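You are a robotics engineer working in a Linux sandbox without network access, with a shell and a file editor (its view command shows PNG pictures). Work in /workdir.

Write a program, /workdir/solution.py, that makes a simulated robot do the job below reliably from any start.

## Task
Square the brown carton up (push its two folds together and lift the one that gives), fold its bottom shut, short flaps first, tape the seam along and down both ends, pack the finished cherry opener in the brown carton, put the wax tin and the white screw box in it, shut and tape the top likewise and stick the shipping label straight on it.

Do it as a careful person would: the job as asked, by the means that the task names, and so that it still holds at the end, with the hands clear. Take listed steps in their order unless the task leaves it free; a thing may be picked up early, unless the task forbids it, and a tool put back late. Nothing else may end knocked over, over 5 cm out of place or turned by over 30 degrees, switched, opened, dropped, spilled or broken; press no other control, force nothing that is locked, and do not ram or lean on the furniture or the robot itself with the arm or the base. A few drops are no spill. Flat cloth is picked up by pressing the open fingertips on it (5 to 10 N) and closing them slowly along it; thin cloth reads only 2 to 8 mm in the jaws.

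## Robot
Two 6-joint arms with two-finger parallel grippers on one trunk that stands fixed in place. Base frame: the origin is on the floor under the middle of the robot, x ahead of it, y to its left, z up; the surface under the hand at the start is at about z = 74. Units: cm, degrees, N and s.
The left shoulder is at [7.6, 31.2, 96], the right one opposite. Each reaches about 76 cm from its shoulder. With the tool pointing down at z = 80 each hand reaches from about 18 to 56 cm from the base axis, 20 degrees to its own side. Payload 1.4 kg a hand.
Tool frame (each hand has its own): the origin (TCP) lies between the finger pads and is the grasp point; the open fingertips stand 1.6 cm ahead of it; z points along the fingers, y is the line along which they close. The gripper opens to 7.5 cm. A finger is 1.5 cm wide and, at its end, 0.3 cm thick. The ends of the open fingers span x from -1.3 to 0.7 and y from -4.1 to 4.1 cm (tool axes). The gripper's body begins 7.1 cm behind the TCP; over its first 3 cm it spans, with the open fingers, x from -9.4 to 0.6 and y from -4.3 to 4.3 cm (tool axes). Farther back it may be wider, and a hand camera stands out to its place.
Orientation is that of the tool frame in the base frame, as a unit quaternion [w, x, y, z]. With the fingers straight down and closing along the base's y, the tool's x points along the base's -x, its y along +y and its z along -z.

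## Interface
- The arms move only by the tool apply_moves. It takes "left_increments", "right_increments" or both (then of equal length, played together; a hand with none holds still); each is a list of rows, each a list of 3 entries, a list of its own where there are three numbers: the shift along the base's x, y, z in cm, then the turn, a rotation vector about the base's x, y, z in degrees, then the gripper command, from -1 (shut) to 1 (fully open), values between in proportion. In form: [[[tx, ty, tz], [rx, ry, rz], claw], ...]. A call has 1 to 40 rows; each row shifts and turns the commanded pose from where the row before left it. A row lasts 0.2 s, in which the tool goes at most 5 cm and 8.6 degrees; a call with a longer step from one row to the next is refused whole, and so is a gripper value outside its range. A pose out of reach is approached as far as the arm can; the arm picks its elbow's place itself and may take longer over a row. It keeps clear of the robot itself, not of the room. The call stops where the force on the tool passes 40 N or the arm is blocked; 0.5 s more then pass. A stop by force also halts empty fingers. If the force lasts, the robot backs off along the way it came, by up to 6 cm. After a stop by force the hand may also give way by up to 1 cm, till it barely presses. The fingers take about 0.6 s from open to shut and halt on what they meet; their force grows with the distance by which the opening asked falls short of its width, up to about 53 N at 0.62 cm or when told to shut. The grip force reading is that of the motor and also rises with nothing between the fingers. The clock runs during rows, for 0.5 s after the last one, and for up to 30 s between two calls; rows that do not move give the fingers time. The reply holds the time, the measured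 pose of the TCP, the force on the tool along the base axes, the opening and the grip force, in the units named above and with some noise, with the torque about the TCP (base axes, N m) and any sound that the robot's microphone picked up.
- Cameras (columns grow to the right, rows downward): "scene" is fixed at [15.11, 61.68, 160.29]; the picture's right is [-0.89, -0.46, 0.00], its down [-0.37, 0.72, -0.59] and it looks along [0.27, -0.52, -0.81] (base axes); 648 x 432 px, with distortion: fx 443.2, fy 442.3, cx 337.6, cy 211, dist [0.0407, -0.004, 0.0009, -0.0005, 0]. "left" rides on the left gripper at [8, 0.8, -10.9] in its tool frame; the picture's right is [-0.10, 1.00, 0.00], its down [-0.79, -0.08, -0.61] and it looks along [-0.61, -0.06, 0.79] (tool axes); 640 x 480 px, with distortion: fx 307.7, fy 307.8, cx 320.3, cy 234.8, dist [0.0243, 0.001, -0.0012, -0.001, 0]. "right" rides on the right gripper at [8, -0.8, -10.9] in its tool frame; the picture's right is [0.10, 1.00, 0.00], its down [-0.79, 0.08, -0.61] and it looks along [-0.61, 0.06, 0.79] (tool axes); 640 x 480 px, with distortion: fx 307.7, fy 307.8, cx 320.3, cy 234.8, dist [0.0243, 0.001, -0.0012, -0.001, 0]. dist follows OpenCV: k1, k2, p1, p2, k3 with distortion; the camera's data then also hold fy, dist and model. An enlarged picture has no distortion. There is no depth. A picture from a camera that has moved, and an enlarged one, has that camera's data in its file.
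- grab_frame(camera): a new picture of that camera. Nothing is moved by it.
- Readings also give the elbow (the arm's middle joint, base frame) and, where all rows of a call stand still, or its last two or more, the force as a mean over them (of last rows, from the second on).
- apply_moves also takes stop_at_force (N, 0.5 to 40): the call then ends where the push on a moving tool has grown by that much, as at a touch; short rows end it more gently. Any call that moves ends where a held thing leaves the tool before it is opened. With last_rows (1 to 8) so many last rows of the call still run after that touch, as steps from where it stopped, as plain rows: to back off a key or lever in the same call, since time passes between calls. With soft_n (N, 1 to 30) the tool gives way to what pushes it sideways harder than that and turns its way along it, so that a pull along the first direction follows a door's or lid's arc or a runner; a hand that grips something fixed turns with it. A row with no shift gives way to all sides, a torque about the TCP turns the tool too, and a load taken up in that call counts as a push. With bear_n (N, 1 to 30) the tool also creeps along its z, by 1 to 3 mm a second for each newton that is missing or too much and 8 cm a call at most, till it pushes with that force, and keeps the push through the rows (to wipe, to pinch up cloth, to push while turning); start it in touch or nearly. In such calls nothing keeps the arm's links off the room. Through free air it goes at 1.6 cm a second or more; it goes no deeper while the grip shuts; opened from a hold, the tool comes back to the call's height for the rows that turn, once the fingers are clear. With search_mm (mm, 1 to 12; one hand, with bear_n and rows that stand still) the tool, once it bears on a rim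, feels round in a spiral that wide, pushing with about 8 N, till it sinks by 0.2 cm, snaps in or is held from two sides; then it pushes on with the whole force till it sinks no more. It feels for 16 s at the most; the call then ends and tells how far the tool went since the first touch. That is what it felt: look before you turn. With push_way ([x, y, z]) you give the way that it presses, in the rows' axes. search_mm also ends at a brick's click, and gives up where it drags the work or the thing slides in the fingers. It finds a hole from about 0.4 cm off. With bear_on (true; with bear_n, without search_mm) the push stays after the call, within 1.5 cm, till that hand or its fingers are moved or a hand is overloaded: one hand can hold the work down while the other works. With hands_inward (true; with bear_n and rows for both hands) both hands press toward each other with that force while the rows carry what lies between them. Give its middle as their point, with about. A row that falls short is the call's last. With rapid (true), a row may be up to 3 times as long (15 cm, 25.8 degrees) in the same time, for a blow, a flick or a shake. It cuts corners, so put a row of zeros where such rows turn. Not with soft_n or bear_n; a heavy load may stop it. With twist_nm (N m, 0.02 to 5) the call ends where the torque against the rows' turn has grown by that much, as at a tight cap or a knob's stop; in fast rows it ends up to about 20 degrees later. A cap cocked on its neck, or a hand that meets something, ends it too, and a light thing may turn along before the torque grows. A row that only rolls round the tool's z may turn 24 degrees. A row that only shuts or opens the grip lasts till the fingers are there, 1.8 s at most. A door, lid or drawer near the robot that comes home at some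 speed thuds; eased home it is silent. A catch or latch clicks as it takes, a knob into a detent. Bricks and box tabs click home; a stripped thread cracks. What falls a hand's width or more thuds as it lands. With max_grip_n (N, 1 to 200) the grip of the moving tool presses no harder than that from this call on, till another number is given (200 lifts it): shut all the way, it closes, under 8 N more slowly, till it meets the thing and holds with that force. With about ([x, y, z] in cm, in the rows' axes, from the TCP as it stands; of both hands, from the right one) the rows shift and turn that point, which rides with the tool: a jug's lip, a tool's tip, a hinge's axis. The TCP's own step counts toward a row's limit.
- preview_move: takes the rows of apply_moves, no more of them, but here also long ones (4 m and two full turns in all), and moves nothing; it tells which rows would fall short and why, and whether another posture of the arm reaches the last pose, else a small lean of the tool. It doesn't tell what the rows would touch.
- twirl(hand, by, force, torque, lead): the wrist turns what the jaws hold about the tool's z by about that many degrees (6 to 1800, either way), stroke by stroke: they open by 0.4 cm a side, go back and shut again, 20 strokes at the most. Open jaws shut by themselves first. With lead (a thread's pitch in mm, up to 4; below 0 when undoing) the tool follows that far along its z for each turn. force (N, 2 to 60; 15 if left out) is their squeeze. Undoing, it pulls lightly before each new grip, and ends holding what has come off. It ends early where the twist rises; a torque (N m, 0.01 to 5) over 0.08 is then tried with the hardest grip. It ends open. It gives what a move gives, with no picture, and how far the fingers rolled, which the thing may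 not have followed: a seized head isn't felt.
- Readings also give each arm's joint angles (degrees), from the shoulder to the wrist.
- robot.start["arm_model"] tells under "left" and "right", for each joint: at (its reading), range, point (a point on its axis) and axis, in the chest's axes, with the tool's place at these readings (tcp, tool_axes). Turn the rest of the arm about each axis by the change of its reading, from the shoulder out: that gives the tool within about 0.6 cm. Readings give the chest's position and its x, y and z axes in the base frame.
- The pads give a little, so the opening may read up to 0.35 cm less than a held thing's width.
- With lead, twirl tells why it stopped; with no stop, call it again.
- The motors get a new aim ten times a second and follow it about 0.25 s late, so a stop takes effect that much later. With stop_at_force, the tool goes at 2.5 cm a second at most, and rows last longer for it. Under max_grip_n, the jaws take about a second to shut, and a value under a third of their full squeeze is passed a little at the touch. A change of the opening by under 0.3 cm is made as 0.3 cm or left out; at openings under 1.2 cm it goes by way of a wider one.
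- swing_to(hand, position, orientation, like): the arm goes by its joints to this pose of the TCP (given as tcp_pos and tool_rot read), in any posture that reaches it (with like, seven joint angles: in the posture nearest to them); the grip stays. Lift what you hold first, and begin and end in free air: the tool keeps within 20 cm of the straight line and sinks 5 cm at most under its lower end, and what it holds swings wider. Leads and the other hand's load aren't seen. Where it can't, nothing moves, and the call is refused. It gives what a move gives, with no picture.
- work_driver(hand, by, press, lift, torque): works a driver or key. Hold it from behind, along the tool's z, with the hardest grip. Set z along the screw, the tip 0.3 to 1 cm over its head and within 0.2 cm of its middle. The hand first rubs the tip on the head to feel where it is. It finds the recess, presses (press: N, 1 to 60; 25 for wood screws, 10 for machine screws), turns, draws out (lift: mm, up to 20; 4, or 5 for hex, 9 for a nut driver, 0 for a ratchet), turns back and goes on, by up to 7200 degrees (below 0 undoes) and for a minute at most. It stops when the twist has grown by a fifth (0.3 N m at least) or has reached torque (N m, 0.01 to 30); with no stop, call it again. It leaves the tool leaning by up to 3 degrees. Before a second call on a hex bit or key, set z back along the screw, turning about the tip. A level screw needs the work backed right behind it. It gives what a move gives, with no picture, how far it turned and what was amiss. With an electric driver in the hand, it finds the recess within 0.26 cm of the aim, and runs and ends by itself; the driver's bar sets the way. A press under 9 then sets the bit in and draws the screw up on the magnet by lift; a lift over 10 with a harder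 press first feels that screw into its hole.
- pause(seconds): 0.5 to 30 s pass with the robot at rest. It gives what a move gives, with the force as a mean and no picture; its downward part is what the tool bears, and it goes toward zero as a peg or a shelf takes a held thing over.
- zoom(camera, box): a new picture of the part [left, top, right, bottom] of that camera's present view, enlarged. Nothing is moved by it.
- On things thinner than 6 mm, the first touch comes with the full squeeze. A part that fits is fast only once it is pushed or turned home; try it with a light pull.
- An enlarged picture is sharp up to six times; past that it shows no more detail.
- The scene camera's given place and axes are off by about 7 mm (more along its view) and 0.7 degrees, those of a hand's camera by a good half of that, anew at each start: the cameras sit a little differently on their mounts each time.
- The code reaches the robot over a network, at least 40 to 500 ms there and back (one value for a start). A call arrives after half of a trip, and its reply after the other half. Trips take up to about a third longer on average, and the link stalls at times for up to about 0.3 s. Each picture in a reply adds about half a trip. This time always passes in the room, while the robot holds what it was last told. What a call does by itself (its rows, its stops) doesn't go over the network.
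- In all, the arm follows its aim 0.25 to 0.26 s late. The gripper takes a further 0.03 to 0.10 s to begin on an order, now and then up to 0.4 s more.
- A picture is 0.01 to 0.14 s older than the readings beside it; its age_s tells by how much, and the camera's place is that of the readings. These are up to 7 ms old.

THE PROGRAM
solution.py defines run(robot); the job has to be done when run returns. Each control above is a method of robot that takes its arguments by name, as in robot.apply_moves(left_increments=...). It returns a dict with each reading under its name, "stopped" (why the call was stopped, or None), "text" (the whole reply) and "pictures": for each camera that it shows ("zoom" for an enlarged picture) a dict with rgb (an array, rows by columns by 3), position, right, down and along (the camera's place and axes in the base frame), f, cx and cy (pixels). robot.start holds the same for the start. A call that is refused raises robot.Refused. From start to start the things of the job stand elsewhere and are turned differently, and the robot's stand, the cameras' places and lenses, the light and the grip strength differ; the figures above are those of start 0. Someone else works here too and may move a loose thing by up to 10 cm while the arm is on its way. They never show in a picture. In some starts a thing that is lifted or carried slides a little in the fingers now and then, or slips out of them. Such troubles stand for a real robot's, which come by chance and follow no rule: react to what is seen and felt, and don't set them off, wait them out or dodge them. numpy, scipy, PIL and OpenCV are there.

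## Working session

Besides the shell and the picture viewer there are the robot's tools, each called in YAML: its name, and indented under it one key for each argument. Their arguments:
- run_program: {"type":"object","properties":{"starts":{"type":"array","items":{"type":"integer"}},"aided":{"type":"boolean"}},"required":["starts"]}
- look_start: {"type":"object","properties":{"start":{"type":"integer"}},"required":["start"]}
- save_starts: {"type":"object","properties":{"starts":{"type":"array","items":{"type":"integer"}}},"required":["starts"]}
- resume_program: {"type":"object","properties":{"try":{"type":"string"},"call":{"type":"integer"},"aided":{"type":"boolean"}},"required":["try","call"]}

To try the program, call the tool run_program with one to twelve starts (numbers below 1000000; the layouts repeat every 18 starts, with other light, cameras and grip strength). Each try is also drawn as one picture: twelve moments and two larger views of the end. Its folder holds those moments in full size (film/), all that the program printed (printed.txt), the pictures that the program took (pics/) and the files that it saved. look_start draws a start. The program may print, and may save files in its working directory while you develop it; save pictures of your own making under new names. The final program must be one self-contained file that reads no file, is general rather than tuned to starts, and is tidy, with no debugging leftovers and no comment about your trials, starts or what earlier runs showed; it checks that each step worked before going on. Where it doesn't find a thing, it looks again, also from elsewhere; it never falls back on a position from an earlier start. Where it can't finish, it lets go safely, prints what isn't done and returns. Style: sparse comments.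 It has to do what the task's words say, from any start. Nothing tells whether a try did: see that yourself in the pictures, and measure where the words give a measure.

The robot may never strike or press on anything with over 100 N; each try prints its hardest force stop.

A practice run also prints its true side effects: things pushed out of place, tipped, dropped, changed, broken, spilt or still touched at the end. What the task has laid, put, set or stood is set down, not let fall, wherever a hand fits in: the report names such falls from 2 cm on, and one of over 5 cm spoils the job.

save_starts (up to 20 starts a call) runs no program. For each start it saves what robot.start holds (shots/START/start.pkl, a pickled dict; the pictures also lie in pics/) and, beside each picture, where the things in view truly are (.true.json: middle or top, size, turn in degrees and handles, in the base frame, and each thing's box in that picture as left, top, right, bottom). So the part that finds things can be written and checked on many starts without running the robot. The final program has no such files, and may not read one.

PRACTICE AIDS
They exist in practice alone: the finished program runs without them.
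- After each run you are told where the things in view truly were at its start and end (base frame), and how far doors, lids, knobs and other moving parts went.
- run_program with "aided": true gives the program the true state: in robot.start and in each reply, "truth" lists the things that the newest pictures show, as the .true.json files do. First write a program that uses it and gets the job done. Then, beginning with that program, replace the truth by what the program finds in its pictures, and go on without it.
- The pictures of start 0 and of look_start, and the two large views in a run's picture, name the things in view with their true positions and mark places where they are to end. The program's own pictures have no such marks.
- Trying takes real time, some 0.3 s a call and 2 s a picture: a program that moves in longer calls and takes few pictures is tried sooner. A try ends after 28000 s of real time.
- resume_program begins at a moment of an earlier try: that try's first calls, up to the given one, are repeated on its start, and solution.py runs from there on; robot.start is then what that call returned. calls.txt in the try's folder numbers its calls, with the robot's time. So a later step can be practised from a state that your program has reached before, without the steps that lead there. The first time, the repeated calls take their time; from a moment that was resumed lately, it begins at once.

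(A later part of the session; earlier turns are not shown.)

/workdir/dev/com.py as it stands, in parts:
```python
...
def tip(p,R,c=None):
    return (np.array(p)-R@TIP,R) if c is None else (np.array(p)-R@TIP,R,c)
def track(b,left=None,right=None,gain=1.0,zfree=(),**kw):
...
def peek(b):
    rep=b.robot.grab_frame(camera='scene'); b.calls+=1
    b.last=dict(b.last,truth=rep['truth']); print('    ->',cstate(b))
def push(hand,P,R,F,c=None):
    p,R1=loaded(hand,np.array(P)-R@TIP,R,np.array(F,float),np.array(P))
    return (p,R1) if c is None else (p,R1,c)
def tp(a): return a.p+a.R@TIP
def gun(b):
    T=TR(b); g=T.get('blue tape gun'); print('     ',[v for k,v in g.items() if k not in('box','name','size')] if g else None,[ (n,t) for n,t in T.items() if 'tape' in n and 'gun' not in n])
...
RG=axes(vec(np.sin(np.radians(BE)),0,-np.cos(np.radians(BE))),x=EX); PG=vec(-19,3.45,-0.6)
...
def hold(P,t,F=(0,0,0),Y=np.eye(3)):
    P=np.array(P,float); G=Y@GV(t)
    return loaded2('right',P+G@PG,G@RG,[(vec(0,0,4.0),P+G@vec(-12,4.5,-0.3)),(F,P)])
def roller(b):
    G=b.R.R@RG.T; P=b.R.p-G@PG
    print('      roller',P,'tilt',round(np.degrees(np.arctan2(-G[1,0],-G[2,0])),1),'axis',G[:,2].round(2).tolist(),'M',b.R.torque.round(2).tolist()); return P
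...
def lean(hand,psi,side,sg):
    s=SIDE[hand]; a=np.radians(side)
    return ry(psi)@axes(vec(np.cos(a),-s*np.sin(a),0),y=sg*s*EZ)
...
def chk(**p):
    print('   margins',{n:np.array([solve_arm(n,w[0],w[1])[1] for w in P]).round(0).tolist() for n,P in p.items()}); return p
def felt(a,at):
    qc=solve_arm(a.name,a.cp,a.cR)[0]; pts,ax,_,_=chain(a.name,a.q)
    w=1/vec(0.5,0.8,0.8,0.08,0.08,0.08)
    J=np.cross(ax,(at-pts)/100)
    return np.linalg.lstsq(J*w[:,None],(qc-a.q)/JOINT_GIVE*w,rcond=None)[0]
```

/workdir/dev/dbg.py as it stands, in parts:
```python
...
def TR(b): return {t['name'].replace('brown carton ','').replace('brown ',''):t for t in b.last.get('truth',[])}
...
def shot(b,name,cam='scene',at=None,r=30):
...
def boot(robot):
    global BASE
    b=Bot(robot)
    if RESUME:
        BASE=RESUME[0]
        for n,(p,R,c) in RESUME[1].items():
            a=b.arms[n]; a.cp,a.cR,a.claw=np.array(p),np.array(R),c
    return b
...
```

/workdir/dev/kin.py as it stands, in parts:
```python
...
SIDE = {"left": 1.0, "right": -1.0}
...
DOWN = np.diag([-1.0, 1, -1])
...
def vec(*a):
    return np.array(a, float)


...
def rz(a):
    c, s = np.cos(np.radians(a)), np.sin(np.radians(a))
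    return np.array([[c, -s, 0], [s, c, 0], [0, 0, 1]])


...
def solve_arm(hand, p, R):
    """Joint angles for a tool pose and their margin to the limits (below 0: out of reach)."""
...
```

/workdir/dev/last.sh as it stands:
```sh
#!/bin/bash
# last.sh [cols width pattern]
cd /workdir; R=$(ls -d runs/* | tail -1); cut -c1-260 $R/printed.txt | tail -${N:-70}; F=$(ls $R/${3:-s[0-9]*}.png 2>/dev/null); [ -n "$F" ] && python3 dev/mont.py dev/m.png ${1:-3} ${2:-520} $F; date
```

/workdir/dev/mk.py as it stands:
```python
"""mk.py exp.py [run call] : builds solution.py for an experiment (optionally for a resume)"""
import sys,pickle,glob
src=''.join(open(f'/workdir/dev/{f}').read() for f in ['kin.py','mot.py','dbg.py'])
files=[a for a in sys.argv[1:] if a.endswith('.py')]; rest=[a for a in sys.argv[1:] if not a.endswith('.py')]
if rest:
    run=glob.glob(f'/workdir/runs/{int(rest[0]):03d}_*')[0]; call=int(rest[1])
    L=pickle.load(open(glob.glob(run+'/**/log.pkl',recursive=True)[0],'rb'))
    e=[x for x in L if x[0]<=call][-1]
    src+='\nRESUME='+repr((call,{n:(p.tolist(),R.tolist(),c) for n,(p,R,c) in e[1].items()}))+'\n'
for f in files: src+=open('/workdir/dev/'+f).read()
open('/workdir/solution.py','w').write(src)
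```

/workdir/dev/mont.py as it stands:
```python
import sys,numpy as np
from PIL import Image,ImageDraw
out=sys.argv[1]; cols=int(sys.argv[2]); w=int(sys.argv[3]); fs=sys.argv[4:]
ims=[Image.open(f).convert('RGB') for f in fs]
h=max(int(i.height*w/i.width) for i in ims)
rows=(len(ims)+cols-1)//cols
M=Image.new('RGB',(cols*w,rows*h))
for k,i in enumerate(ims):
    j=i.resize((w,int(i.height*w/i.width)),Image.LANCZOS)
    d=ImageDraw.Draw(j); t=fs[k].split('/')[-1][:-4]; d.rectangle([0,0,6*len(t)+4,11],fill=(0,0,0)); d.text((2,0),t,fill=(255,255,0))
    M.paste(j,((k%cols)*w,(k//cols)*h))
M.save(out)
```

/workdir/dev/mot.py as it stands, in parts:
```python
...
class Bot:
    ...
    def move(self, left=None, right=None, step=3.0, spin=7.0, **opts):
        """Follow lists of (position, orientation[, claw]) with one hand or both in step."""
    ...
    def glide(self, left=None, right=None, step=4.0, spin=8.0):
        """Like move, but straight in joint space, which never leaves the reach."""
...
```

View /workdir/dev/m.png

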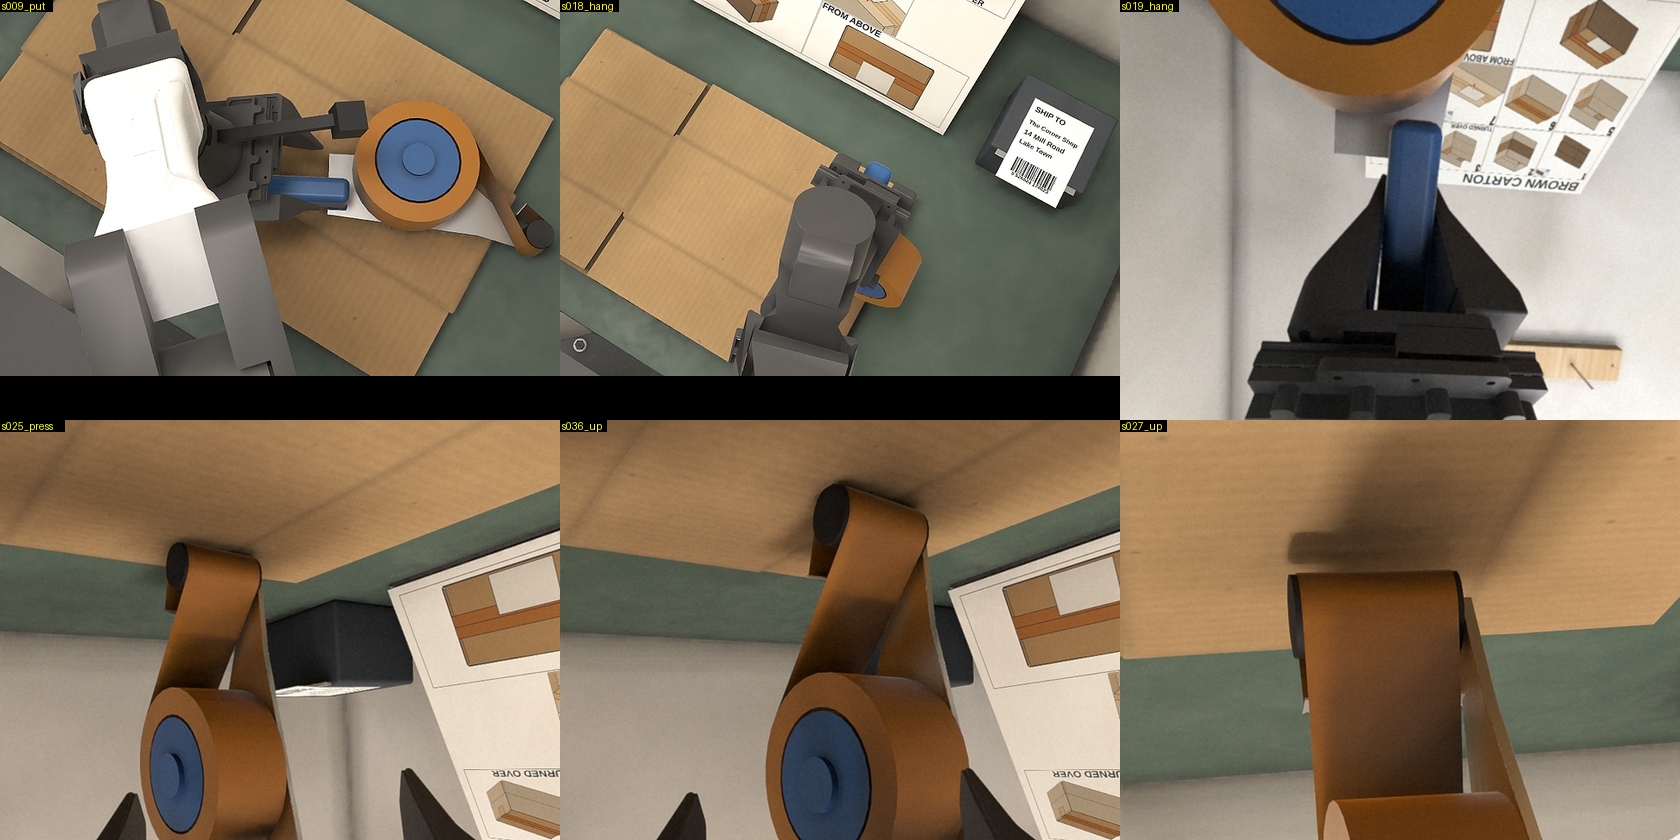

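```bash
cd /workdir; cat > dev/exp9.py <<'EOF'
def run(robot):
    b=boot(robot); peek(b); gun(b)
    C=vec(38.45,0.2,94.6)
    G=rz(58); O=vec(34.4,-26.3,76.9)+G@vec(14.1,-5.1,0)
    h=O+G@PG; R=G@RG
    print(h,solve_arm('right',h,R))
    RL=lean('left',70,50,-1)
    b.glide(right=[(vec(36,-28,108),b.R.cR,0.3),(h+vec(0,-3,25),rz(40)@DOWN),(h+vec(0,0,20),R)],left=[tip(C+vec(0,20,12),RL,1)])
    b.move(right=[(h+vec(0,0,5),R)],left=[tip(C+vec(0,18,-3),RL,1)])
    shot(b,'a','scene',h,30)
    b.move(right=[(h,R)],step=1.5)
    track(b,right=(h,R))
    b.move(right=[(b.R.cp,b.R.cR,-1)])
    b.move(right=[(h+vec(0,0,6),R)],step=1)
    b.move(right=[(h+vec(0,0,22),R)],step=2)
    shot(b,'a','scene',h,30);gun(b)
    b.glide(**chk(right=[hold(C+vec(2,-24,3),5)]))
    b.move(**chk(right=[hold(C+vec(0,-19,-6),5)])); roller(b)
    shot(b,'a','scene',C,35);gun(b)
EOF
python3 dev/mk.py com.py exp9.py 24 94
```

```text
(no output)
```

resume_program:
  try: "024_start9"
  call: 94
  aided: true

```text
start 9: the program ran to its end; ended at 212 s after 15 calls; force stops 0; side effects: tape gun is still touched; picture: runs/030_start9/film.png
truly, at the start (base frame, cm): brown carton middle [39.5, 12.2, 74.2], turned -90.0 degrees; finished cherry opener middle [39.0, 39.0, 76.0], turned 180.0 degrees; brown carton inside top [34.0, 12.2, 82.6], turned -90.0 degrees; wax tin middle [60.0, 28.4, 75.1], turned 12.0 degrees; white screw box middle [68.7, 40.5, 75.0], turned -148.0 degrees; shipping label middle [64.5, -29.0, 81.5], turned -90.0 degrees; brown carton back bottom flap middle [29.2, -4.2, 75.1], turned to 0.0 degrees (shut 90.0, open 0.0); brown carton back wall middle [39.5, -4.2, 75.1], turned to 178.0 degrees (shut 90.0, open 0.0); brown carton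 front bottom flap middle [29.2, 12.2, 74.2], turned to 0.0 degrees (shut 90.0, open 0.0); brown carton back top flap middle [49.8, -4.2, 75.1], turned to 0.0 degrees (shut 90.0, open 0.0); brown carton left bottom flap middle [29.6, 19.0, 74.9], turned to 0.0 degrees (shut 90.0, open 0.0); wax rag middle [53.5, 69.3, 90.1], its own corners [[42.7, 79.8, 90.1], [42.8, 59.1, 90.1], [63.7, 59.1, 90.1], [63.6, 79.9, 90.1]], 100% lying open; brown carton left wall middle [39.5, 19.0, 74.9], turned to 2.0 degrees (shut 90.0, open 0.0); brown carton front top flap middle [49.8, 12.2, 74.2], turned to 0.0 degrees (shut 90.0, open 0.0); blue tape gun middle [40.4, -32.6, 76.9], turned 10.0 degrees; brown carton left top flap middle [49.4, 19.0, 74.9], turned to 0.0 degrees (shut 90.0, open 0.0)
truly, at the end (base frame, cm): brown carton middle [30.0, 0.2, 88.4], turned -89.0 degrees; finished cherry opener middle [39.0, 39.0, 76.0], turned 180.0 degrees; brown carton inside top [38.4, 0.4, 93.9], turned -89.0 degrees; wax tin middle [60.0, 28.4, 75.1], turned 12.0 degrees; white screw box middle [68.7, 40.5, 75.0], turned -148.0 degrees; shipping label middle [64.5, -29.0, 81.5], turned -90.0 degrees; brown carton left wall middle [38.1, 15.3, 88.4], turned to 87.7 degrees (shut 90.0, open 0.0); blue tape gun middle [38.4, -22.8, 102.7], turned -122.0 degrees; brown carton left bottom flap middle [38.0, 11.1, 93.9], turned to 92.0 degrees (shut 90.0, open 0.0); brown carton left top flap middle [38.1, 15.2, 78.5], turned to 1.2 degrees (shut 90.0, open 0.0); brown carton right bottom flap middle [38.9, -10.9, 93.6], turned to 96.8 degrees (shut 90.0, open 0.0); brown carton right wall middle [38.8, -15.1, 88.4], turned to 87.7 degrees (shut 90.0, open 0.0); brown carton front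 bottom flap middle [30.1, 0.2, 98.7], turned to 0.5 degrees (shut 90.0, open 0.0); brown carton back wall middle [46.9, 0.0, 88.4], turned to 92.3 degrees (shut 90.0, open 0.0); brown carton back bottom flap middle [46.9, 0.0, 98.7], turned to 0.0 degrees (shut 90.0, open 0.0); brown carton front top flap middle [30.0, 0.2, 78.1], turned to -0.3 degrees (shut 90.0, open 0.0)
truly, parts that move: brown carton back bottom flap turns from 90 (shut) to 0 (open) degrees: 0 at the start, 0 to 0 on the way, 0 at the end; brown carton back wall turns from 90 (shut) to 0 (open) degrees: 178 at the start, 92.1 to 178 on the way, 92.3 at the end; brown carton front bottom flap turns from 90 (shut) to 0 (open) degrees: 0 at the start, 0 to 0.5 on the way, 0.5 at the end; brown carton back top flap turns from 90 (shut) to 0 (open) degrees: 0 at the start, 0 to 1.1 on the way, 1.1 at the end; brown carton left bottom flap turns from 90 (shut) to 0 (open) degrees: 0 at the start, 0 to 92.7 on the way, 92 at the end; brown carton left wall turns from 90 (shut) to 0 (open) degrees: 2 at the start, 2 to 87.9 on the way, 87.7 at the end; brown carton front top flap turns from 90 (shut) to 0 (open) degrees: 0 at the start, -0.3 to 0 on the way, -0.3 at the end; brown carton left top flap turns from 90 (shut) to 0 (open) degrees: 0 at the start, 0 to 1.2 on the way, 1.2 at the end
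```

```bash
cd /workdir; dev/last.sh 3 520
```

```text
    -> C[30.0, 0.3, 88.4] y-89.0 t90 lw=88 lb=93 rb=97 fb=0 bb=0 lt=1 ft=-0 
      [[34.4, -26.3, 76.9], 58.0, 0, [74.0, 79.8], [[30.9, -35.2, 76.9]]] []
[ 33.2 -31.3  76.3] (array([-11.5,  19.4, 139. ,  21.6,   0. , 110.5]), np.float64(7.502534649710995))
#96 t185 L[38. 21.2 107.8] e[-0. 0. 0.1] r0.9 F[0. 1. -0.] o7.5 R[32.5 -33.6 100.9] e[0.2 0.3 -0. ] r1.0 F[4. 0. 3.] o4.89  
#97 t191 L[38. 21.2 107.8] e[-0. 0. 0.1] r1.0 F[-0. 0. -0.] o7.5 R[33.4 -31. 96.3] e[0.2 0.3 0. ] r0.9 F[3. -1. 1.] o4.89  
#98 t193 L[38.1 19.3 93.1] e[0.1 0.1 0.3] r1.0 F[1. 1. 1.] o7.5 R[33.5 -31.2 81.5] e[0.3 0.1 0.2] r0.7 F[1. -0. 2.] o4.89  
    -> 100 a C[30.0, 0.3, 88.4] y-89.0 t90 lw=88 lb=93 rb=97 fb=0 bb=0 lt=1 ft=-0 
#101 t196 R[33.5 -31.2 76.5] e[0.3 0.1 0.2] r0.7 F[-1. 0. 1.] o4.89  
#102 t197 R[33.2 -31.2 76.3] e[0.3 0.2 0.1] r0.8 F[1. 0. -0.] o4.89  
#103 t199 R[33.3 -31.3 76.2] e[0.4 0.2 0.1] r1.0 F[-0. 0. 1.] o2.18  
#104 t201 R[32.4 -31.5 81.4] e[-0.8 -0.2 -0.9] r2.7 F[1. -1. -5.] o2.18  
#105 t203 R[32.9 -31.5 97.2] e[-0.3 -0.2 -1.1] r2.6 F[-3. 0. -6.] o2.18  
    -> 106 a C[30.0, 0.3, 88.4] y-89.0 t90 lw=88 lb=93 rb=97 fb=0 bb=0 lt=1 ft=-0 
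      [[33.7, -26.8, 97.7], 59.0, 3, [94.0, 101.4], [[30.4, -35.7, 98.1]]] []
   margins {'right': [46.0]}
#107 t210 R[41.3 -25.3 117. ] e[0.4 0.3 -3.7] r7.1 F[-2. 0. -6.] o2.18  
   margins {'right': [25.0]}
#108 t212 R[39.2 -20.3 107.9] e[-0. 0.2 -3.2] r6.4 F[1. 1. -6.] o2.18  
      roller [ 38.7 -18.5  88.7] tilt 4.9 axis [-1.0, -0.01, -0.0] M [0.1, -0.1, -0.06]
    -> 109 a C[30.0, 0.2, 88.4] y-89.0 t90 lw=88 lb=92 rb=97 fb=0 bb=0 lt=1 ft=-0 
      [[38.4, -22.8, 102.7], -122.0, 86, [86.5, 118.8], [[39.1, -20.0, 111.7]]] []
                                                                                                                                                                                                                                                                    
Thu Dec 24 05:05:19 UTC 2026
```

View /workdir/dev/m.png

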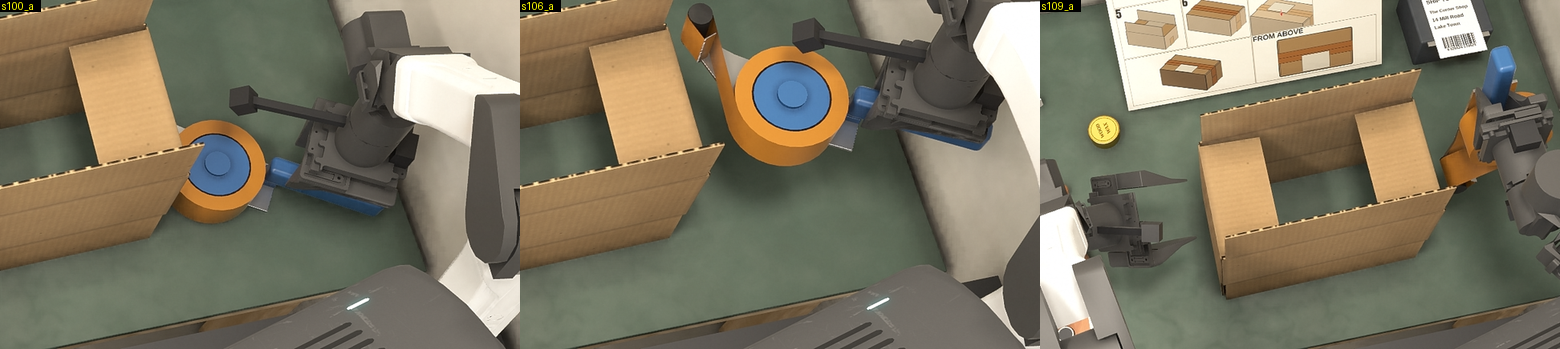

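```bash
cd /workdir; cat > dev/exp10.py <<'EOF'
def run(robot):
    b=boot(robot)
    C=vec(38.45,0.2,94.6)
    RL=lean('left',70,50,-1)
    def go(v,z,t,F,step=0.7):
        b.move(right=[hold(C+vec(0,v,z),t,F)],left=[push('left',C+vec(0,15.4,-4),RL,(0,-F[1],0),1)],step=step); P=roller(b)
        print('      felt',felt(b.R,P), b.last['text'][-200:] if 'sound' in b.last['text'] or 'tape' in b.last['text'] else '')
    go(-17,-6,5,(0,0,0))
    go(-16.6,-6,5,(0,4,0))
    go(-16.6,-6,5,(0,7,0))
    shot(b,'a','scene',C+vec(0,-15,0),15);gun(b)
    go(-16.6,-3,5,(0,7,0))
    go(-16.6,-1,5,(0,5,0))
    shot(b,'a','scene',C+vec(0,-15,0),15);gun(b)
    go(-17,3,5,(0,0,0))
    go(-17,6,5,(0,0,0))
    shot(b,'a','scene',C+vec(0,-15,0),15);gun(b)
EOF
python3 dev/mk.py com.py exp10.py 30 109
```

```text
(no output)
```

resume_program:
  try: "030_start9"
  call: 109
  aided: true

```text
start 9: the program ran to its end; ended at 227 s after 11 calls; force stops 0; side effects: tape gun is still touched; picture: runs/031_start9/film.png
truly, at the start (base frame, cm): brown carton middle [39.5, 12.2, 74.2], turned -90.0 degrees; finished cherry opener middle [39.0, 39.0, 76.0], turned 180.0 degrees; brown carton inside top [34.0, 12.2, 82.6], turned -90.0 degrees; wax tin middle [60.0, 28.4, 75.1], turned 12.0 degrees; white screw box middle [68.7, 40.5, 75.0], turned -148.0 degrees; shipping label middle [64.5, -29.0, 81.5], turned -90.0 degrees; brown carton back bottom flap middle [29.2, -4.2, 75.1], turned to 0.0 degrees (shut 90.0, open 0.0); brown carton back wall middle [39.5, -4.2, 75.1], turned to 178.0 degrees (shut 90.0, open 0.0); brown carton front bottom flap middle [29.2, 12.2, 74.2], turned to 0.0 degrees (shut 90.0, open 0.0); brown carton back top flap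 middle [49.8, -4.2, 75.1], turned to 0.0 degrees (shut 90.0, open 0.0); brown carton left bottom flap middle [29.6, 19.0, 74.9], turned to 0.0 degrees (shut 90.0, open 0.0); wax rag middle [53.5, 69.3, 90.1], its own corners [[42.7, 79.8, 90.1], [42.8, 59.1, 90.1], [63.7, 59.1, 90.1], [63.6, 79.9, 90.1]], 100% lying open; brown carton left wall middle [39.5, 19.0, 74.9], turned to 2.0 degrees (shut 90.0, open 0.0); brown carton front top flap middle [49.8, 12.2, 74.2], turned to 0.0 degrees (shut 90.0, open 0.0); blue tape gun middle [40.4, -32.6, 76.9], turned 10.0 degrees; brown carton left top flap middle [49.4, 19.0, 74.9], turned to 0.0 degrees (shut 90.0, open 0.0)
truly, at the end (base frame, cm): brown carton middle [29.9, -0.2, 88.4], turned -89.0 degrees; finished cherry opener middle [39.0, 39.0, 76.0], turned 180.0 degrees; brown carton inside top [38.3, 0.0, 93.9], turned -89.0 degrees; wax tin middle [60.0, 28.4, 75.1], turned 12.0 degrees; white screw box middle [68.7, 40.5, 75.0], turned -148.0 degrees; shipping label middle [64.5, -29.0, 81.5], turned -90.0 degrees; brown carton left wall middle [38.1, 14.9, 88.4], turned to 87.7 degrees (shut 90.0, open 0.0); brown carton left bottom flap middle [38.0, 10.7, 93.9], turned to 92.0 degrees (shut 90.0, open 0.0); blue tape gun middle [38.3, -20.7, 114.7], turned -118.0 degrees; brown carton left top flap middle [38.1, 14.8, 78.5], turned to 1.2 degrees (shut 90.0, open 0.0); brown carton front bottom flap middle [30.0, -0.1, 98.7], turned to 0.5 degrees (shut 90.0, open 0.0); brown carton back wall middle [46.8, -0.5, 88.4], turned to 92.3 degrees (shut 90.0, open 0.0); brown carton back bottom flap middle [46.8, -0.5, 98.7], turned to 0.0 degrees (shut 90.0, open 0.0); brown carton front top flap middle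 [29.9, -0.2, 78.1], turned to -0.2 degrees (shut 90.0, open 0.0); brown carton back top flap middle [46.7, -0.5, 78.1], turned to 1.0 degrees (shut 90.0, open 0.0); brown carton right bottom flap middle [38.7, -11.3, 93.6], turned to 96.7 degrees (shut 90.0, open 0.0)
truly, parts that move: brown carton back bottom flap turns from 90 (shut) to 0 (open) degrees: 0 at the start, 0 to 0 on the way, 0 at the end; brown carton back wall turns from 90 (shut) to 0 (open) degrees: 178 at the start, 92.1 to 178 on the way, 92.3 at the end; brown carton front bottom flap turns from 90 (shut) to 0 (open) degrees: 0 at the start, 0 to 0.5 on the way, 0.5 at the end; brown carton back top flap turns from 90 (shut) to 0 (open) degrees: 0 at the start, 0 to 1.1 on the way, 1 at the end; brown carton left bottom flap turns from 90 (shut) to 0 (open) degrees: 0 at the start, 0 to 92.7 on the way, 92 at the end; brown carton left wall turns from 90 (shut) to 0 (open) degrees: 2 at the start, 2 to 87.9 on the way, 87.7 at the end; brown carton front top flap turns from 90 (shut) to 0 (open) degrees: 0 at the start, -0.3 to 0 on the way, -0.2 at the end; brown carton left top flap turns from 90 (shut) to 0 (open) degrees: 0 at the start, 0 to 1.2 on the way, 1.2 at the end
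```

```bash
cd /workdir; dev/last.sh 3 520
```

```text
#110 t214 L[38.1 16.8 92. ] e[0.1 0.2 0.2] r0.8 F[1. 1. -0.] o7.5 R[39.2 -18.3 107.6] e[-0. 0.2 -3.3] r6.5 F[-2. -2. -5.] o2.18  
      roller [ 38.6 -16.5  88.4] tilt 5.1 axis [-1.0, -0.01, 0.0] M [0.12, 0.01, 0.07]
      felt [-3.4 -0.8  6.6] 
#111 t216 L[38. 16.6 92. ] e[0.4 0.7 -0.3] r1.9 F[0. 2. 0.] o7.5 R[39.2 -17.6 108. ] e[0.1 -1.6 -4.7] r13.0 F[0. -4. -5.] o2.18  
      roller [ 38.7 -15.4  88.8] tilt 3.6 axis [-1.0, -0.02, -0.01] M [-0.52, 0.01, 0.01]
      felt [-2.7  2.4  6.2] 
#112 t217 L[38. 16.5 92.1] e[0.7 1.2 -0.5] r3.3 F[-0. 6. -0.] o7.5 R[39.2 -17.5 108. ] e[0.4 -3. -6.1] r19.2 F[0. -4. -3.] o2.18  
      roller [ 38.7 -15.1  88.8] tilt 3.3 axis [-1.0, -0.03, -0.01] M [-1.14, 0.04, -0.01]
      felt [-2.4  5.1  6. ] 
    -> 114 a C[30.0, -0.2, 88.5] y-89.0 t90 lw=88 lb=92 rb=97 fb=0 bb=0 lt=1 ft=-0 
      [[38.4, -20.3, 102.7], -121.0, 86, [86.5, 118.8], [[39.1, -17.5, 111.7]]] []
#115 t220 L[38. 16.5 92.1] e[0.7 1.2 -0.5] r3.2 F[0. 6. -2.] o7.5 R[39.3 -17.3 110.3] e[0.6 -2.7 -6.7] r19.7 F[-0. -6. -7.] o2.18  
      roller [ 38.5 -15.1  91.1] tilt 3.9 axis [-1.0, -0.03, 0.0] M [-0.91, -0.13, 0.02]
      felt [-4.8  4.7  8.1] 
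#116 t222 L[37.9 16.6 92. ] e[0.4 0.9 -0.4] r2.3 F[-0. 4. 2.] o7.5 R[39.3 -17.3 112.4] e[0.5 -1.6 -5.7] r15.5 F[0. -4. -7.] o2.18  
      roller [ 38.6 -15.2  93.2] tilt 4.1 axis [-1.0, -0.03, 0.0] M [-0.64, -0.14, -0.01]
      felt [-4.2  3.2  7.2] 
    -> 117 a C[29.9, -0.1, 88.4] y-89.0 t90 lw=88 lb=92 rb=97 fb=0 bb=0 lt=1 ft=-0 
      [[38.4, -20.1, 107.1], -122.0, 86, [90.9, 123.2], [[39.2, -17.3, 116.1]]] []
#118 t224 L[38. 16.7 91.8] e[-0. 0.1 0. ] r0.4 F[-0. 0. -1.] o7.5 R[39.2 -18.1 116.7] e[0.2 0.6 -3.2] r6.3 F[1. -1. -3.] o2.18  
      roller [ 38.6 -16.3  97.5] tilt 4.9 axis [-1.0, -0.01, -0.0] M [0.1, 0.0, 0.04]
      felt [-1.6 -0.6  4.9] 
#119 t226 L[38. 16.7 91.8] e[-0. 0.1 0. ] r0.4 F[1. -0. -1.] o7.5 R[39.2 -18.2 119.9] e[0.3 0.5 -3. ] r5.8 F[-2. -1. -8.] o2.18  
      roller [ 38.7 -16.3 100.7] tilt 4.6 axis [-1.0, -0.01, -0.01] M [0.18, -0.1, -0.05]
      felt [-1.5 -0.7  4.6] 
    -> 120 a C[29.9, -0.2, 88.4] y-89.0 t90 lw=88 lb=92 rb=97 fb=0 bb=0 lt=1 ft=-0 bt=1 
      [[38.3, -20.7, 114.6], -118.0, 86, [98.5, 130.8], [[38.9, -17.8, 123.7]]] []
                                                                                                                                                                                                                                                                    
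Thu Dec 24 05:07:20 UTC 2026
```

View /workdir/dev/m.png

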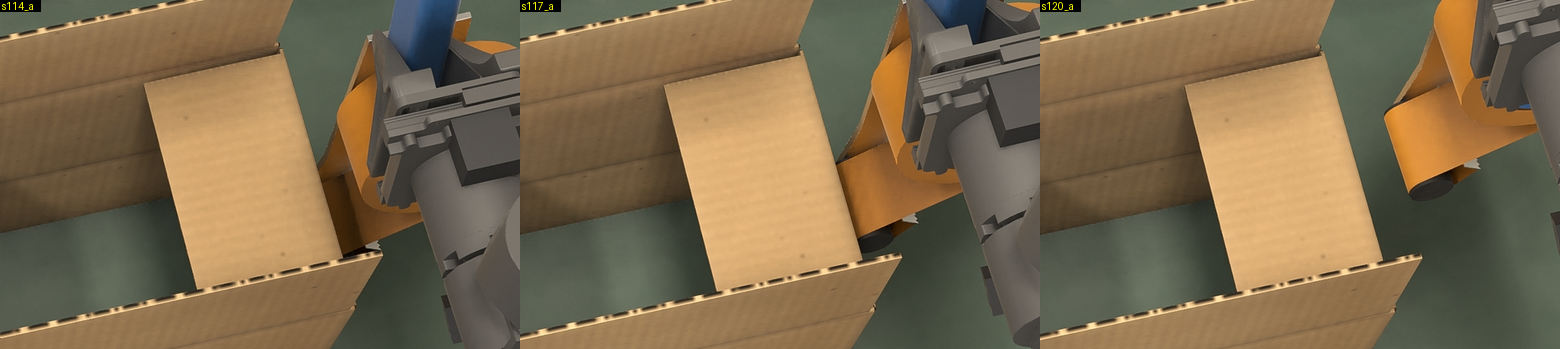

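```bash
cd /workdir; cat > dev/exp10.py <<'EOF'
def run(robot):
    b=boot(robot)
    C=vec(38.35,-0.2,94.6)
    RL=lean('left',70,50,-1)
    def go(v,z,t,F,step=0.7):
        b.move(right=[hold(C+vec(0,v,z),t,F)],left=[push('left',C+vec(0,15.4,-4),RL,(0,-F[1],0),1)],step=step); P=roller(b)
        print('      felt',felt(b.R,P), b.last['text'][-200:] if 'sound' in b.last['text'] or 'tape' in b.last['text'] else '')
    go(-16.6,-6,-10,(0,0,0),2)
    go(-15.3,-6,-10,(0,4,0))
    go(-15.3,-6,-10,(0,13,0))
    shot(b,'a','scene',C+vec(0,-15,0),15);gun(b)
    go(-15.3,-3,-10,(0,13,0))
    go(-15.3,-1.5,-10,(0,10,0))
    shot(b,'a','scene',C+vec(0,-15,0),15);gun(b)
    go(-17,-1,-10,(0,0,0))
    go(-18,4,0,(0,0,0))
    shot(b,'a','scene',C+vec(0,-15,0),15);gun(b)
    go(-26,0,0,(0,0,0))
    shot(b,'a','right')
    print(b.last['text'])
EOF
python3 dev/mk.py com.py exp10.py 31 120
```

```text
(no output)
```

resume_program:
  try: "031_start9"
  call: 120
  aided: true

```text
start 9: the program ran to its end; ended at 253 s after 13 calls; force stops 0; side effects: none; picture: runs/032_start9/film.png
truly, at the start (base frame, cm): brown carton middle [39.5, 12.2, 74.2], turned -90.0 degrees; finished cherry opener middle [39.0, 39.0, 76.0], turned 180.0 degrees; brown carton inside top [34.0, 12.2, 82.6], turned -90.0 degrees; wax tin middle [60.0, 28.4, 75.1], turned 12.0 degrees; white screw box middle [68.7, 40.5, 75.0], turned -148.0 degrees; shipping label middle [64.5, -29.0, 81.5], turned -90.0 degrees; brown carton back bottom flap middle [29.2, -4.2, 75.1], turned to 0.0 degrees (shut 90.0, open 0.0); brown carton back wall middle [39.5, -4.2, 75.1], turned to 178.0 degrees (shut 90.0, open 0.0); brown carton front bottom flap middle [29.2, 12.2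, 74.2], turned to 0.0 degrees (shut 90.0, open 0.0); brown carton back top flap middle [49.8, -4.2, 75.1], turned to 0.0 degrees (shut 90.0, open 0.0); brown carton left bottom flap middle [29.6, 19.0, 74.9], turned to 0.0 degrees (shut 90.0, open 0.0); wax rag middle [53.5, 69.3, 90.1], its own corners [[42.7, 79.8, 90.1], [42.8, 59.1, 90.1], [63.7, 59.1, 90.1], [63.6, 79.9, 90.1]], 100% lying open; brown carton left wall middle [39.5, 19.0, 74.9], turned to 2.0 degrees (shut 90.0, open 0.0); brown carton front top flap middle [49.8, 12.2, 74.2], turned to 0.0 degrees (shut 90.0, open 0.0); blue tape gun middle [40.4, -32.6, 76.9], turned 10.0 degrees; brown carton left top flap middle [49.4, 19.0, 74.9], turned to 0.0 degrees (shut 90.0, open 0.0)
truly, at the end (base frame, cm): brown carton middle [30.2, -0.8, 88.4], turned -88.0 degrees; finished cherry opener middle [39.0, 39.0, 76.0], turned 180.0 degrees; brown carton inside top [38.6, -0.5, 93.9], turned -88.0 degrees; wax tin middle [60.0, 28.4, 75.1], turned 12.0 degrees; white screw box middle [68.7, 40.5, 75.0], turned -148.0 degrees; shipping label middle [64.5, -29.0, 81.5], turned -90.0 degrees; brown carton left wall middle [38.0, 14.4, 88.4], turned to 87.7 degrees (shut 90.0, open 0.0); brown carton left bottom flap middle [38.0, 10.2, 93.9], turned to 91.9 degrees (shut 90.0, open 0.0); brown carton left top flap middle [38.0, 14.3, 78.5], turned to 1.1 degrees (shut 90.0, open 0.0); brown carton front bottom flap middle [30.2, -0.8, 98.7], turned to 0.5 degrees (shut 90.0, open 0.0); brown carton back wall middle [47.1, -0.8, 88.4], turned to 92.3 degrees (shut 90.0, open 0.0); brown carton back bottom flap middle [47.1, -0.8, 98.7], turned to 0.0 degrees (shut 90.0, open 0.0); brown carton front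 top flap middle [30.2, -0.8, 78.1], turned to 0.0 degrees (shut 90.0, open 0.0); brown carton back top flap middle [47.0, -0.8, 78.1], turned to 1.0 degrees (shut 90.0, open 0.0); brown carton right bottom flap middle [39.3, -11.8, 93.6], turned to 96.4 degrees (shut 90.0, open 0.0); brown carton right wall middle [39.3, -16.0, 88.4], turned to 87.7 degrees (shut 90.0, open 0.0)
truly, parts that move: brown carton back bottom flap turns from 90 (shut) to 0 (open) degrees: 0 at the start, 0 to 0 on the way, 0 at the end; brown carton back wall turns from 90 (shut) to 0 (open) degrees: 178 at the start, 92.2 to 178 on the way, 92.3 at the end; brown carton front bottom flap turns from 90 (shut) to 0 (open) degrees: 0 at the start, 0 to 0.5 on the way, 0.5 at the end; brown carton back top flap turns from 90 (shut) to 0 (open) degrees: 0 at the start, 0 to 1 on the way, 1 at the end; brown carton left bottom flap turns from 90 (shut) to 0 (open) degrees: 0 at the start, 0 to 92 on the way, 91.9 at the end; brown carton left wall turns from 90 (shut) to 0 (open) degrees: 2 at the start, 2 to 87.8 on the way, 87.7 at the end; brown carton front top flap turns from 90 (shut) to 0 (open) degrees: 0 at the start, -0.3 to 0 on the way, 0 at the end; brown carton left top flap turns from 90 (shut) to 0 (open) degrees: 0 at the start, 0 to 1.2 on the way, 1.1 at the end
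```

```bash
cd /workdir; dev/last.sh 4 420
```

```text
#121 t229 L[38. 16.3 91.8] e[0.1 0.1 0. ] r0.6 F[1. 1. -0.] o7.5 R[39. -23.2 106.9] e[-0.1 0.2 -3.7] r7.7 F[1. 0. -2.] o2.18  
      roller [ 38.4 -16.5  88.7] tilt -9.9 axis [-1.0, -0.0, -0.0] M [-0.01, 0.06, -0.01]
      felt [-3.8 -1.9  7.2] 
#122 t231 L[37.9 16.3 91.8] e[0.4 0.8 -0.4] r2.2 F[0. 5. -1.] o7.5 R[39.1 -22.3 106.6] e[0.1 -2.2 -5.2] r14.1 F[-1. -5. -3.] o2.18  
      roller [ 38.5 -15.7  88.4] tilt -9.7 axis [-1.0, 0.0, 0.0] M [-0.82, 0.03, 0.14]
      felt [-3.7  2.3  7. ] 
#123 t234 L[37.6 15.7 92.6] e[1.2 1.8 -0.8] r5.2 F[-3. 11. 1.] o7.5 R[39.1 -21.4 107. ] e[1.6 -5.5 -7.9] r27.8 F[2. -13. -5.] o2.32  
      roller [ 38.6 -14.2  89.1] tilt -11.6 axis [-1.0, -0.03, -0.01] M [-2.17, -0.23, 0.14]
      felt [-4.3  9.5  7.2] 
    -> 125 a C[29.8, -0.9, 88.8] y-88.0 t90 lw=88 lb=92 rb=97 fb=0 bb=0 lt=1 ft=-0 
      [[38.4, -23.6, 101.0], 131.0, 86, [85.1, 117.0], [[39.1, -22.6, 110.5]]] []
#126 t237 L[37.8 16.1 92.2] e[0. 0. 0.] r0.0 F[0. 1. -0.] o7.5 R[38.4 -22.7 104.5] e[0. 0. 0.] r0.0 F[-0. -1. -3.] o2.17 stopped in row 5 (right hand): the arm was blocked; the commanded pose is now the measured one {'stopped in row 5 (right hand)': 'the arm w
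      roller [ 34.9 -17.7  86.2] tilt -4.7 axis [-0.99, 0.02, 0.16] M [0.0, -0.02, -0.06]
      felt [0. 0. 0.] 
#127 t243 L[38.5 16.6 91.9] e[0. 0. 0.] r0.0 F[0. 1. 1.] o7.5 R[40.2 -22.5 108.3] e[0. 0. 0.] r0.0 F[-0. 0. -3.] o2.18 stopped in row 21 (right hand): the arm was blocked; the commanded pose is now the measured one {'stopped in row 21 (right hand)': 'the arm w
      roller [ 38.5 -17.3  89.8] tilt -5.4 axis [-1.0, 0.06, 0.07] M [0.03, 0.01, -0.07]
      felt [0. 0. 0.] 
    -> 128 a C[30.7, -0.3, 88.4] y-88.0 t90 lw=88 lb=92 rb=96 fb=0 bb=0 lt=1 ft=-0 
      [[39.1, -23.4, 102.8], 136.0, 83, [86.7, 118.9], [[40.3, -22.7, 112.2]]] []
#129 t247 L[37.8 16.2 92. ] e[-0.2 -0.1 0.2] r0.9 F[0. -0. -0.] o7.5 R[40. -22.3 115.7] e[1. 1.6 0.1] r4.8 F[-1. -1. -2.] o2.18  
      roller [ 41.5 -13.5  98.5] tilt -16.8 axis [-0.99, -0.04, -0.14] M [-0.05, 0.09, -0.02]
      felt [-11.3  -7.6   6.2] 
#130 t249 L[37.8 16.2 92. ] e[-0.2 -0.1 0.2] r0.9 F[0. 0. -1.] o7.5 R[39.9 -19.8 121.6] e[1.1 1.9 0.5] r6.5 F[-1. -2. -3.] o2.18  
      roller [ 41.4 -13.9 103.3] tilt -7.8 axis [-0.99, -0.07, -0.14] M [0.08, 0.03, 0.05]
      felt [-5.6 -5.6  3.3] 
    -> 131 a C[30.3, -1.0, 88.4] y-87.0 t90 lw=88 lb=92 rb=96 fb=0 bb=0 lt=1 ft=0 bt=1 
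      [[39.9, -21.4, 115.4], 52.0, 95, [99.4, 131.4], [[39.1, -20.6, 124.8]]] []
#132 t253 L[37.8 16.2 92. ] e[0. 0. 0.] r0.0 F[1. -0. 1.] o7.5 R[39.4 -25.7 123. ] e[0. 0. 0.] r0.0 F[0. 1. 2.] o0.0 stopped in row 10 (right hand): the held thing left the tool; the commanded pose is now the measured one {'heard': 'thud', 'stopped in row 10 (
      roller [ 43.3 -19.5 105.1] tilt -8.7 axis [-0.96, -0.06, -0.26] M [0.0, 0.06, -0.03]
      felt [0. 0. 0.] 
    -> 133 a C[30.2, -0.8, 88.4] y-88.0 t90 lw=88 lb=92 rb=96 fb=0 bb=0 lt=1 ft=0 bt=1 
t: 252.6
left_tcp_pos: [37.77, 16.23, 92.0]
left_tool_rot: [-0.187, -0.577, 0.68, -0.411]
left_force: [0.7, -0.1, 0.6]
left_torque: [0.02, 0.01, 0.03]
left_opening: 7.5
left_grip_force: 0.1
left_joint angles: [-3.7, 12.7, 0.0, 130.5, 20.8, 38.1, 84.9]
left_elbow: [13.79, 30.5, 121.79]
right_tcp_pos: [39.44, -25.67, 122.98]
right_tool_rot: [0.79, 0.02, 0.608, 0.077]
right_force: [0.0, 0.9, 1.9]
right_torque: [0.0, 0.06, -0.03]
right_opening: 0.0
right_grip_force: 44.8
right_joint angles: [9.1, -41.1, 0.0, 133.3, -17.4, 95.2, 6.1]
right_elbow: [-9.2, -32.41, 115.89]
left joints allow a turn about the tool's z of: [210.0, -30.0]
right joints allow a turn about the tool's z of: [100.0, -120.0]
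chest position: [0.0, 0.0, 95.99]
chest axes: [[1.0, 0.0, 0.0], [0.0, 1.0, 0.0], [0.0, 0.0, 1.0]]
heard: thud
stops so far: 4, the hardest at 40 N
stopped in row 10 (right hand): the held thing left the tool; the commanded pose is now the measured one
                                                                                                                                                                                                                                                                    
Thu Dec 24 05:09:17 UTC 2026
```

View /workdir/dev/m.png

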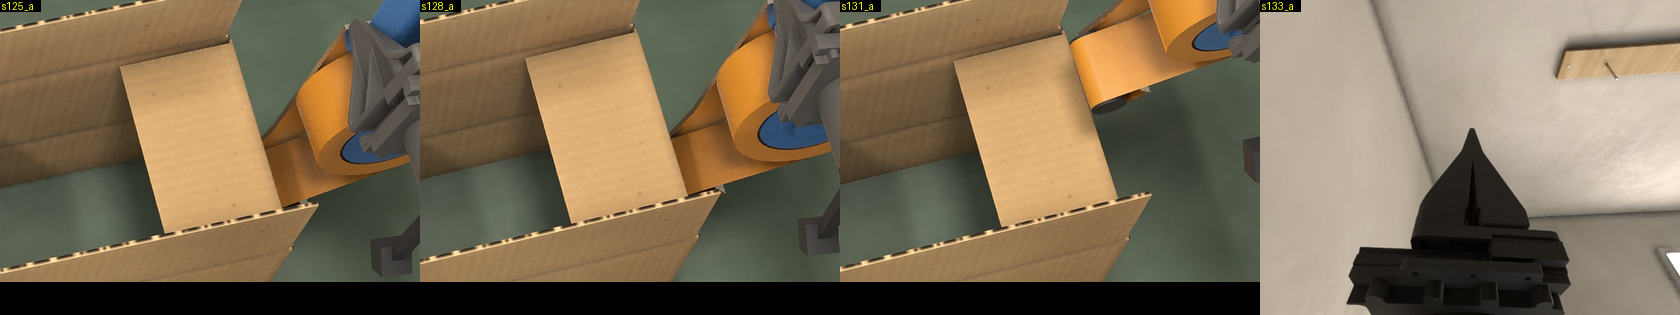

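```bash
cd /workdir
cat > dev/exp11.py <<'EOF'
def cpose(b):
    peek(b); c=TR(b)['carton']; Y=rz(c['yaw']+90); C=np.array(c['centre'])+Y@vec(8.4,0,0); C[2]=94.6
    return C,Y
def run(robot):
    b=boot(robot); C,Y=cpose(b)
    H=('left','right')
    def grip(C,Y,dz=0,c=-1): return (C+Y@vec(8.4,0,6+dz),Y@rz(-90)@DOWN,c)
    b.glide(**chk(left=[grip(C,Y,7,0)],right=[(vec(34,-28,108),lean('right',75,45,1),1)]))
    b.move(left=[grip(C,Y,0,0),grip(C,Y)],step=1.5)
    D=vec(41,2,94.6)
    b.move(**chk(left=[grip(C+(D-C)*min(1,2*f),rz(90*f)) for f in np.linspace(0,1,10)[1:]]),spin=4)
    b.move(left=[grip(D,rz(90),0,0),grip(D,rz(90),7,0)],step=1.5)
    C,Y=cpose(b); Y=Y@rz(-90); print(C)
    shot(b,'r','scene',C,30)
    def at(h,u,z,fu=0,fz=0,lam=48):
        s=SIDE[h]; return push(h,C+Y@vec(0,s*u,z),Y@lean(h,80,lam,1),Y@vec(0,-s*fu,-fz),1)
    b.glide(**chk(**{h:[at(h,14,12),at(h,12,6.5)] for h in H}))
    AS=[0,10,20,30,45,60,75,90]
    XS=[-0.3,0.9,2.1,3.2,4.6,5.6,6.1,6.2]; ZS=[6.6,6.6,6.3,5.9,4.9,3.6,2.0,0.3]
    FX=[1,4,6.5,8,8,6.5,3.5,0]; FZ=[0,0.7,2.3,4.5,5.5,5.5,5.5,8]
    f=lambda a,T: np.interp(a,AS,T)
    for h,o in (H,H[::-1]):
        b.move(**{h:[at(h,12,6.6)],o:[at(o,12,6.6),at(o,11,-1.2)]})
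        for a in [0,15,30,45,60,75,90]:
            b.move(**{h:[at(h,8.4-f(a,XS),f(a,ZS),f(a,FX),f(a,FZ))],o:[at(o,8.6,-1.2,f(a,FX))]},step=1.0); peek(b)
            print('      ',a,Y.T@(tp(b.arms[h])-C),felt(b.arms[h],tp(b.arms[h])),Y.T@(tp(b.arms[o])-C))
        shot(b,'l','scene',C,30)
        b.move(**{h:[at(h,2.2,1),at(h,3.5,6),at(h,8,9)],o:[at(o,11,-1.2)]},step=1.5); peek(b)
    shot(b,'l','scene',C,30)
EOF
python3 dev/mk.py com.py exp11.py 24 94
```

```text
(no output)
```

resume_program:
  try: "024_start9"
  call: 94
  aided: true

```text
start 9: the program ran to its end; ended at 221 s after 46 calls; force stops 0; side effects: carton back is still touched; carton back bottom is still touched; picture: runs/033_start9/film.png
truly, at the start (base frame, cm): brown carton middle [39.5, 12.2, 74.2], turned -90.0 degrees; finished cherry opener middle [39.0, 39.0, 76.0], turned 180.0 degrees; brown carton inside top [34.0, 12.2, 82.6], turned -90.0 degrees; wax tin middle [60.0, 28.4, 75.1], turned 12.0 degrees; white screw box middle [68.7, 40.5, 75.0], turned -148.0 degrees; shipping label middle [64.5, -29.0, 81.5], turned -90.0 degrees; brown carton back bottom flap middle [29.2, -4.2, 75.1], turned to 0.0 degrees (shut 90.0, open 0.0); brown carton back wall middle [39.5, -4.2, 75.1], turned to 178.0 degrees (shut 90.0, open 0.0); brown carton front bottom flap middle [29.2, 12.2, 74.2], turned to 0.0 degrees (shut 90.0, open 0.0); brown carton back top flap middle [49.8, -4.2, 75.1], turned to 0.0 degrees (shut 90.0, open 0.0); brown carton left bottom flap middle [29.6, 19.0, 74.9], turned to 0.0 degrees (shut 90.0, open 0.0); wax rag middle [53.5, 69.3, 90.1], its own corners [[42.7, 79.8, 90.1], [42.8, 59.1, 90.1], [63.7, 59.1, 90.1], [63.6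, 79.9, 90.1]], 100% lying open; brown carton left wall middle [39.5, 19.0, 74.9], turned to 2.0 degrees (shut 90.0, open 0.0); brown carton front top flap middle [49.8, 12.2, 74.2], turned to 0.0 degrees (shut 90.0, open 0.0); blue tape gun middle [40.4, -32.6, 76.9], turned 10.0 degrees; brown carton left top flap middle [49.4, 19.0, 74.9], turned to 0.0 degrees (shut 90.0, open 0.0)
truly, at the end (base frame, cm): brown carton middle [36.8, 4.5, 90.0], turned -100.0 degrees; finished cherry opener middle [39.0, 39.0, 76.0], turned 180.0 degrees; brown carton inside top [45.6, 3.0, 94.5], turned -100.0 degrees; wax tin middle [60.0, 28.4, 75.1], turned 12.0 degrees; white screw box middle [68.7, 40.5, 75.0], turned -148.0 degrees; shipping label middle [64.5, -29.0, 81.5], turned -90.0 degrees; brown carton back bottom flap middle [53.8, 0.9, 98.5], turned to 6.1 degrees (shut 90.0, open 0.0); brown carton front bottom flap middle [37.9, 4.3, 100.2], turned to 0.5 degrees (shut 90.0, open 0.0); brown carton back wall middle [53.2, 1.0, 88.2], turned to 92.3 degrees (shut 90.0, open 0.0); brown carton left bottom flap middle [47.2, 13.5, 94.6], turned to 92.3 degrees (shut 90.0, open 0.0); brown carton right bottom flap middle [43.8, -8.2, 94.3], turned to 96.4 degrees (shut 90.0, open 0.0); brown carton left wall middle [47.6, 17.7, 89.1], turned to 87.7 degrees (shut 90.0, open 0.0); brown carton back top flap middle [51.8, 1.3, 78.1], turned to 5.1 degrees (shut 90.0, open 0.0); brown carton right wall middle [42.4, -12.2, 89.1], turned to 87.7 degrees (shut 90.0, open 0.0); brown carton front top flap middle [35.8, 4.7, 79.8], turned to 1.1 degrees (shut 90.0, open 0.0); leaflet middle [72.9, 3.0, 87.3], turned -90.0 degrees
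truly, parts that move: brown carton back bottom flap turns from 90 (shut) to 0 (open) degrees: 0 at the start, 0 to 16 on the way, 6.1 at the end; brown carton back wall turns from 90 (shut) to 0 (open) degrees: 178 at the start, 92.1 to 178 on the way, 92.3 at the end; brown carton front bottom flap turns from 90 (shut) to 0 (open) degrees: 0 at the start, 0 to 0.5 on the way, 0.5 at the end; brown carton back top flap turns from 90 (shut) to 0 (open) degrees: 0 at the start, 0 to 5.8 on the way, 5.1 at the end; brown carton left bottom flap turns from 90 (shut) to 0 (open) degrees: 0 at the start, 0 to 92.7 on the way, 92.3 at the end; brown carton left wall turns from 90 (shut) to 0 (open) degrees: 2 at the start, 2 to 87.9 on the way, 87.7 at the end; brown carton front top flap turns from 90 (shut) to 0 (open) degrees: 0 at the start, -0.3 to 1.7 on the way, 1.1 at the end; brown carton left top flap turns from 90 (shut) to 0 (open) degrees: 0 at the start, 0 to 1.2 on the way, 1.1 at the end
```

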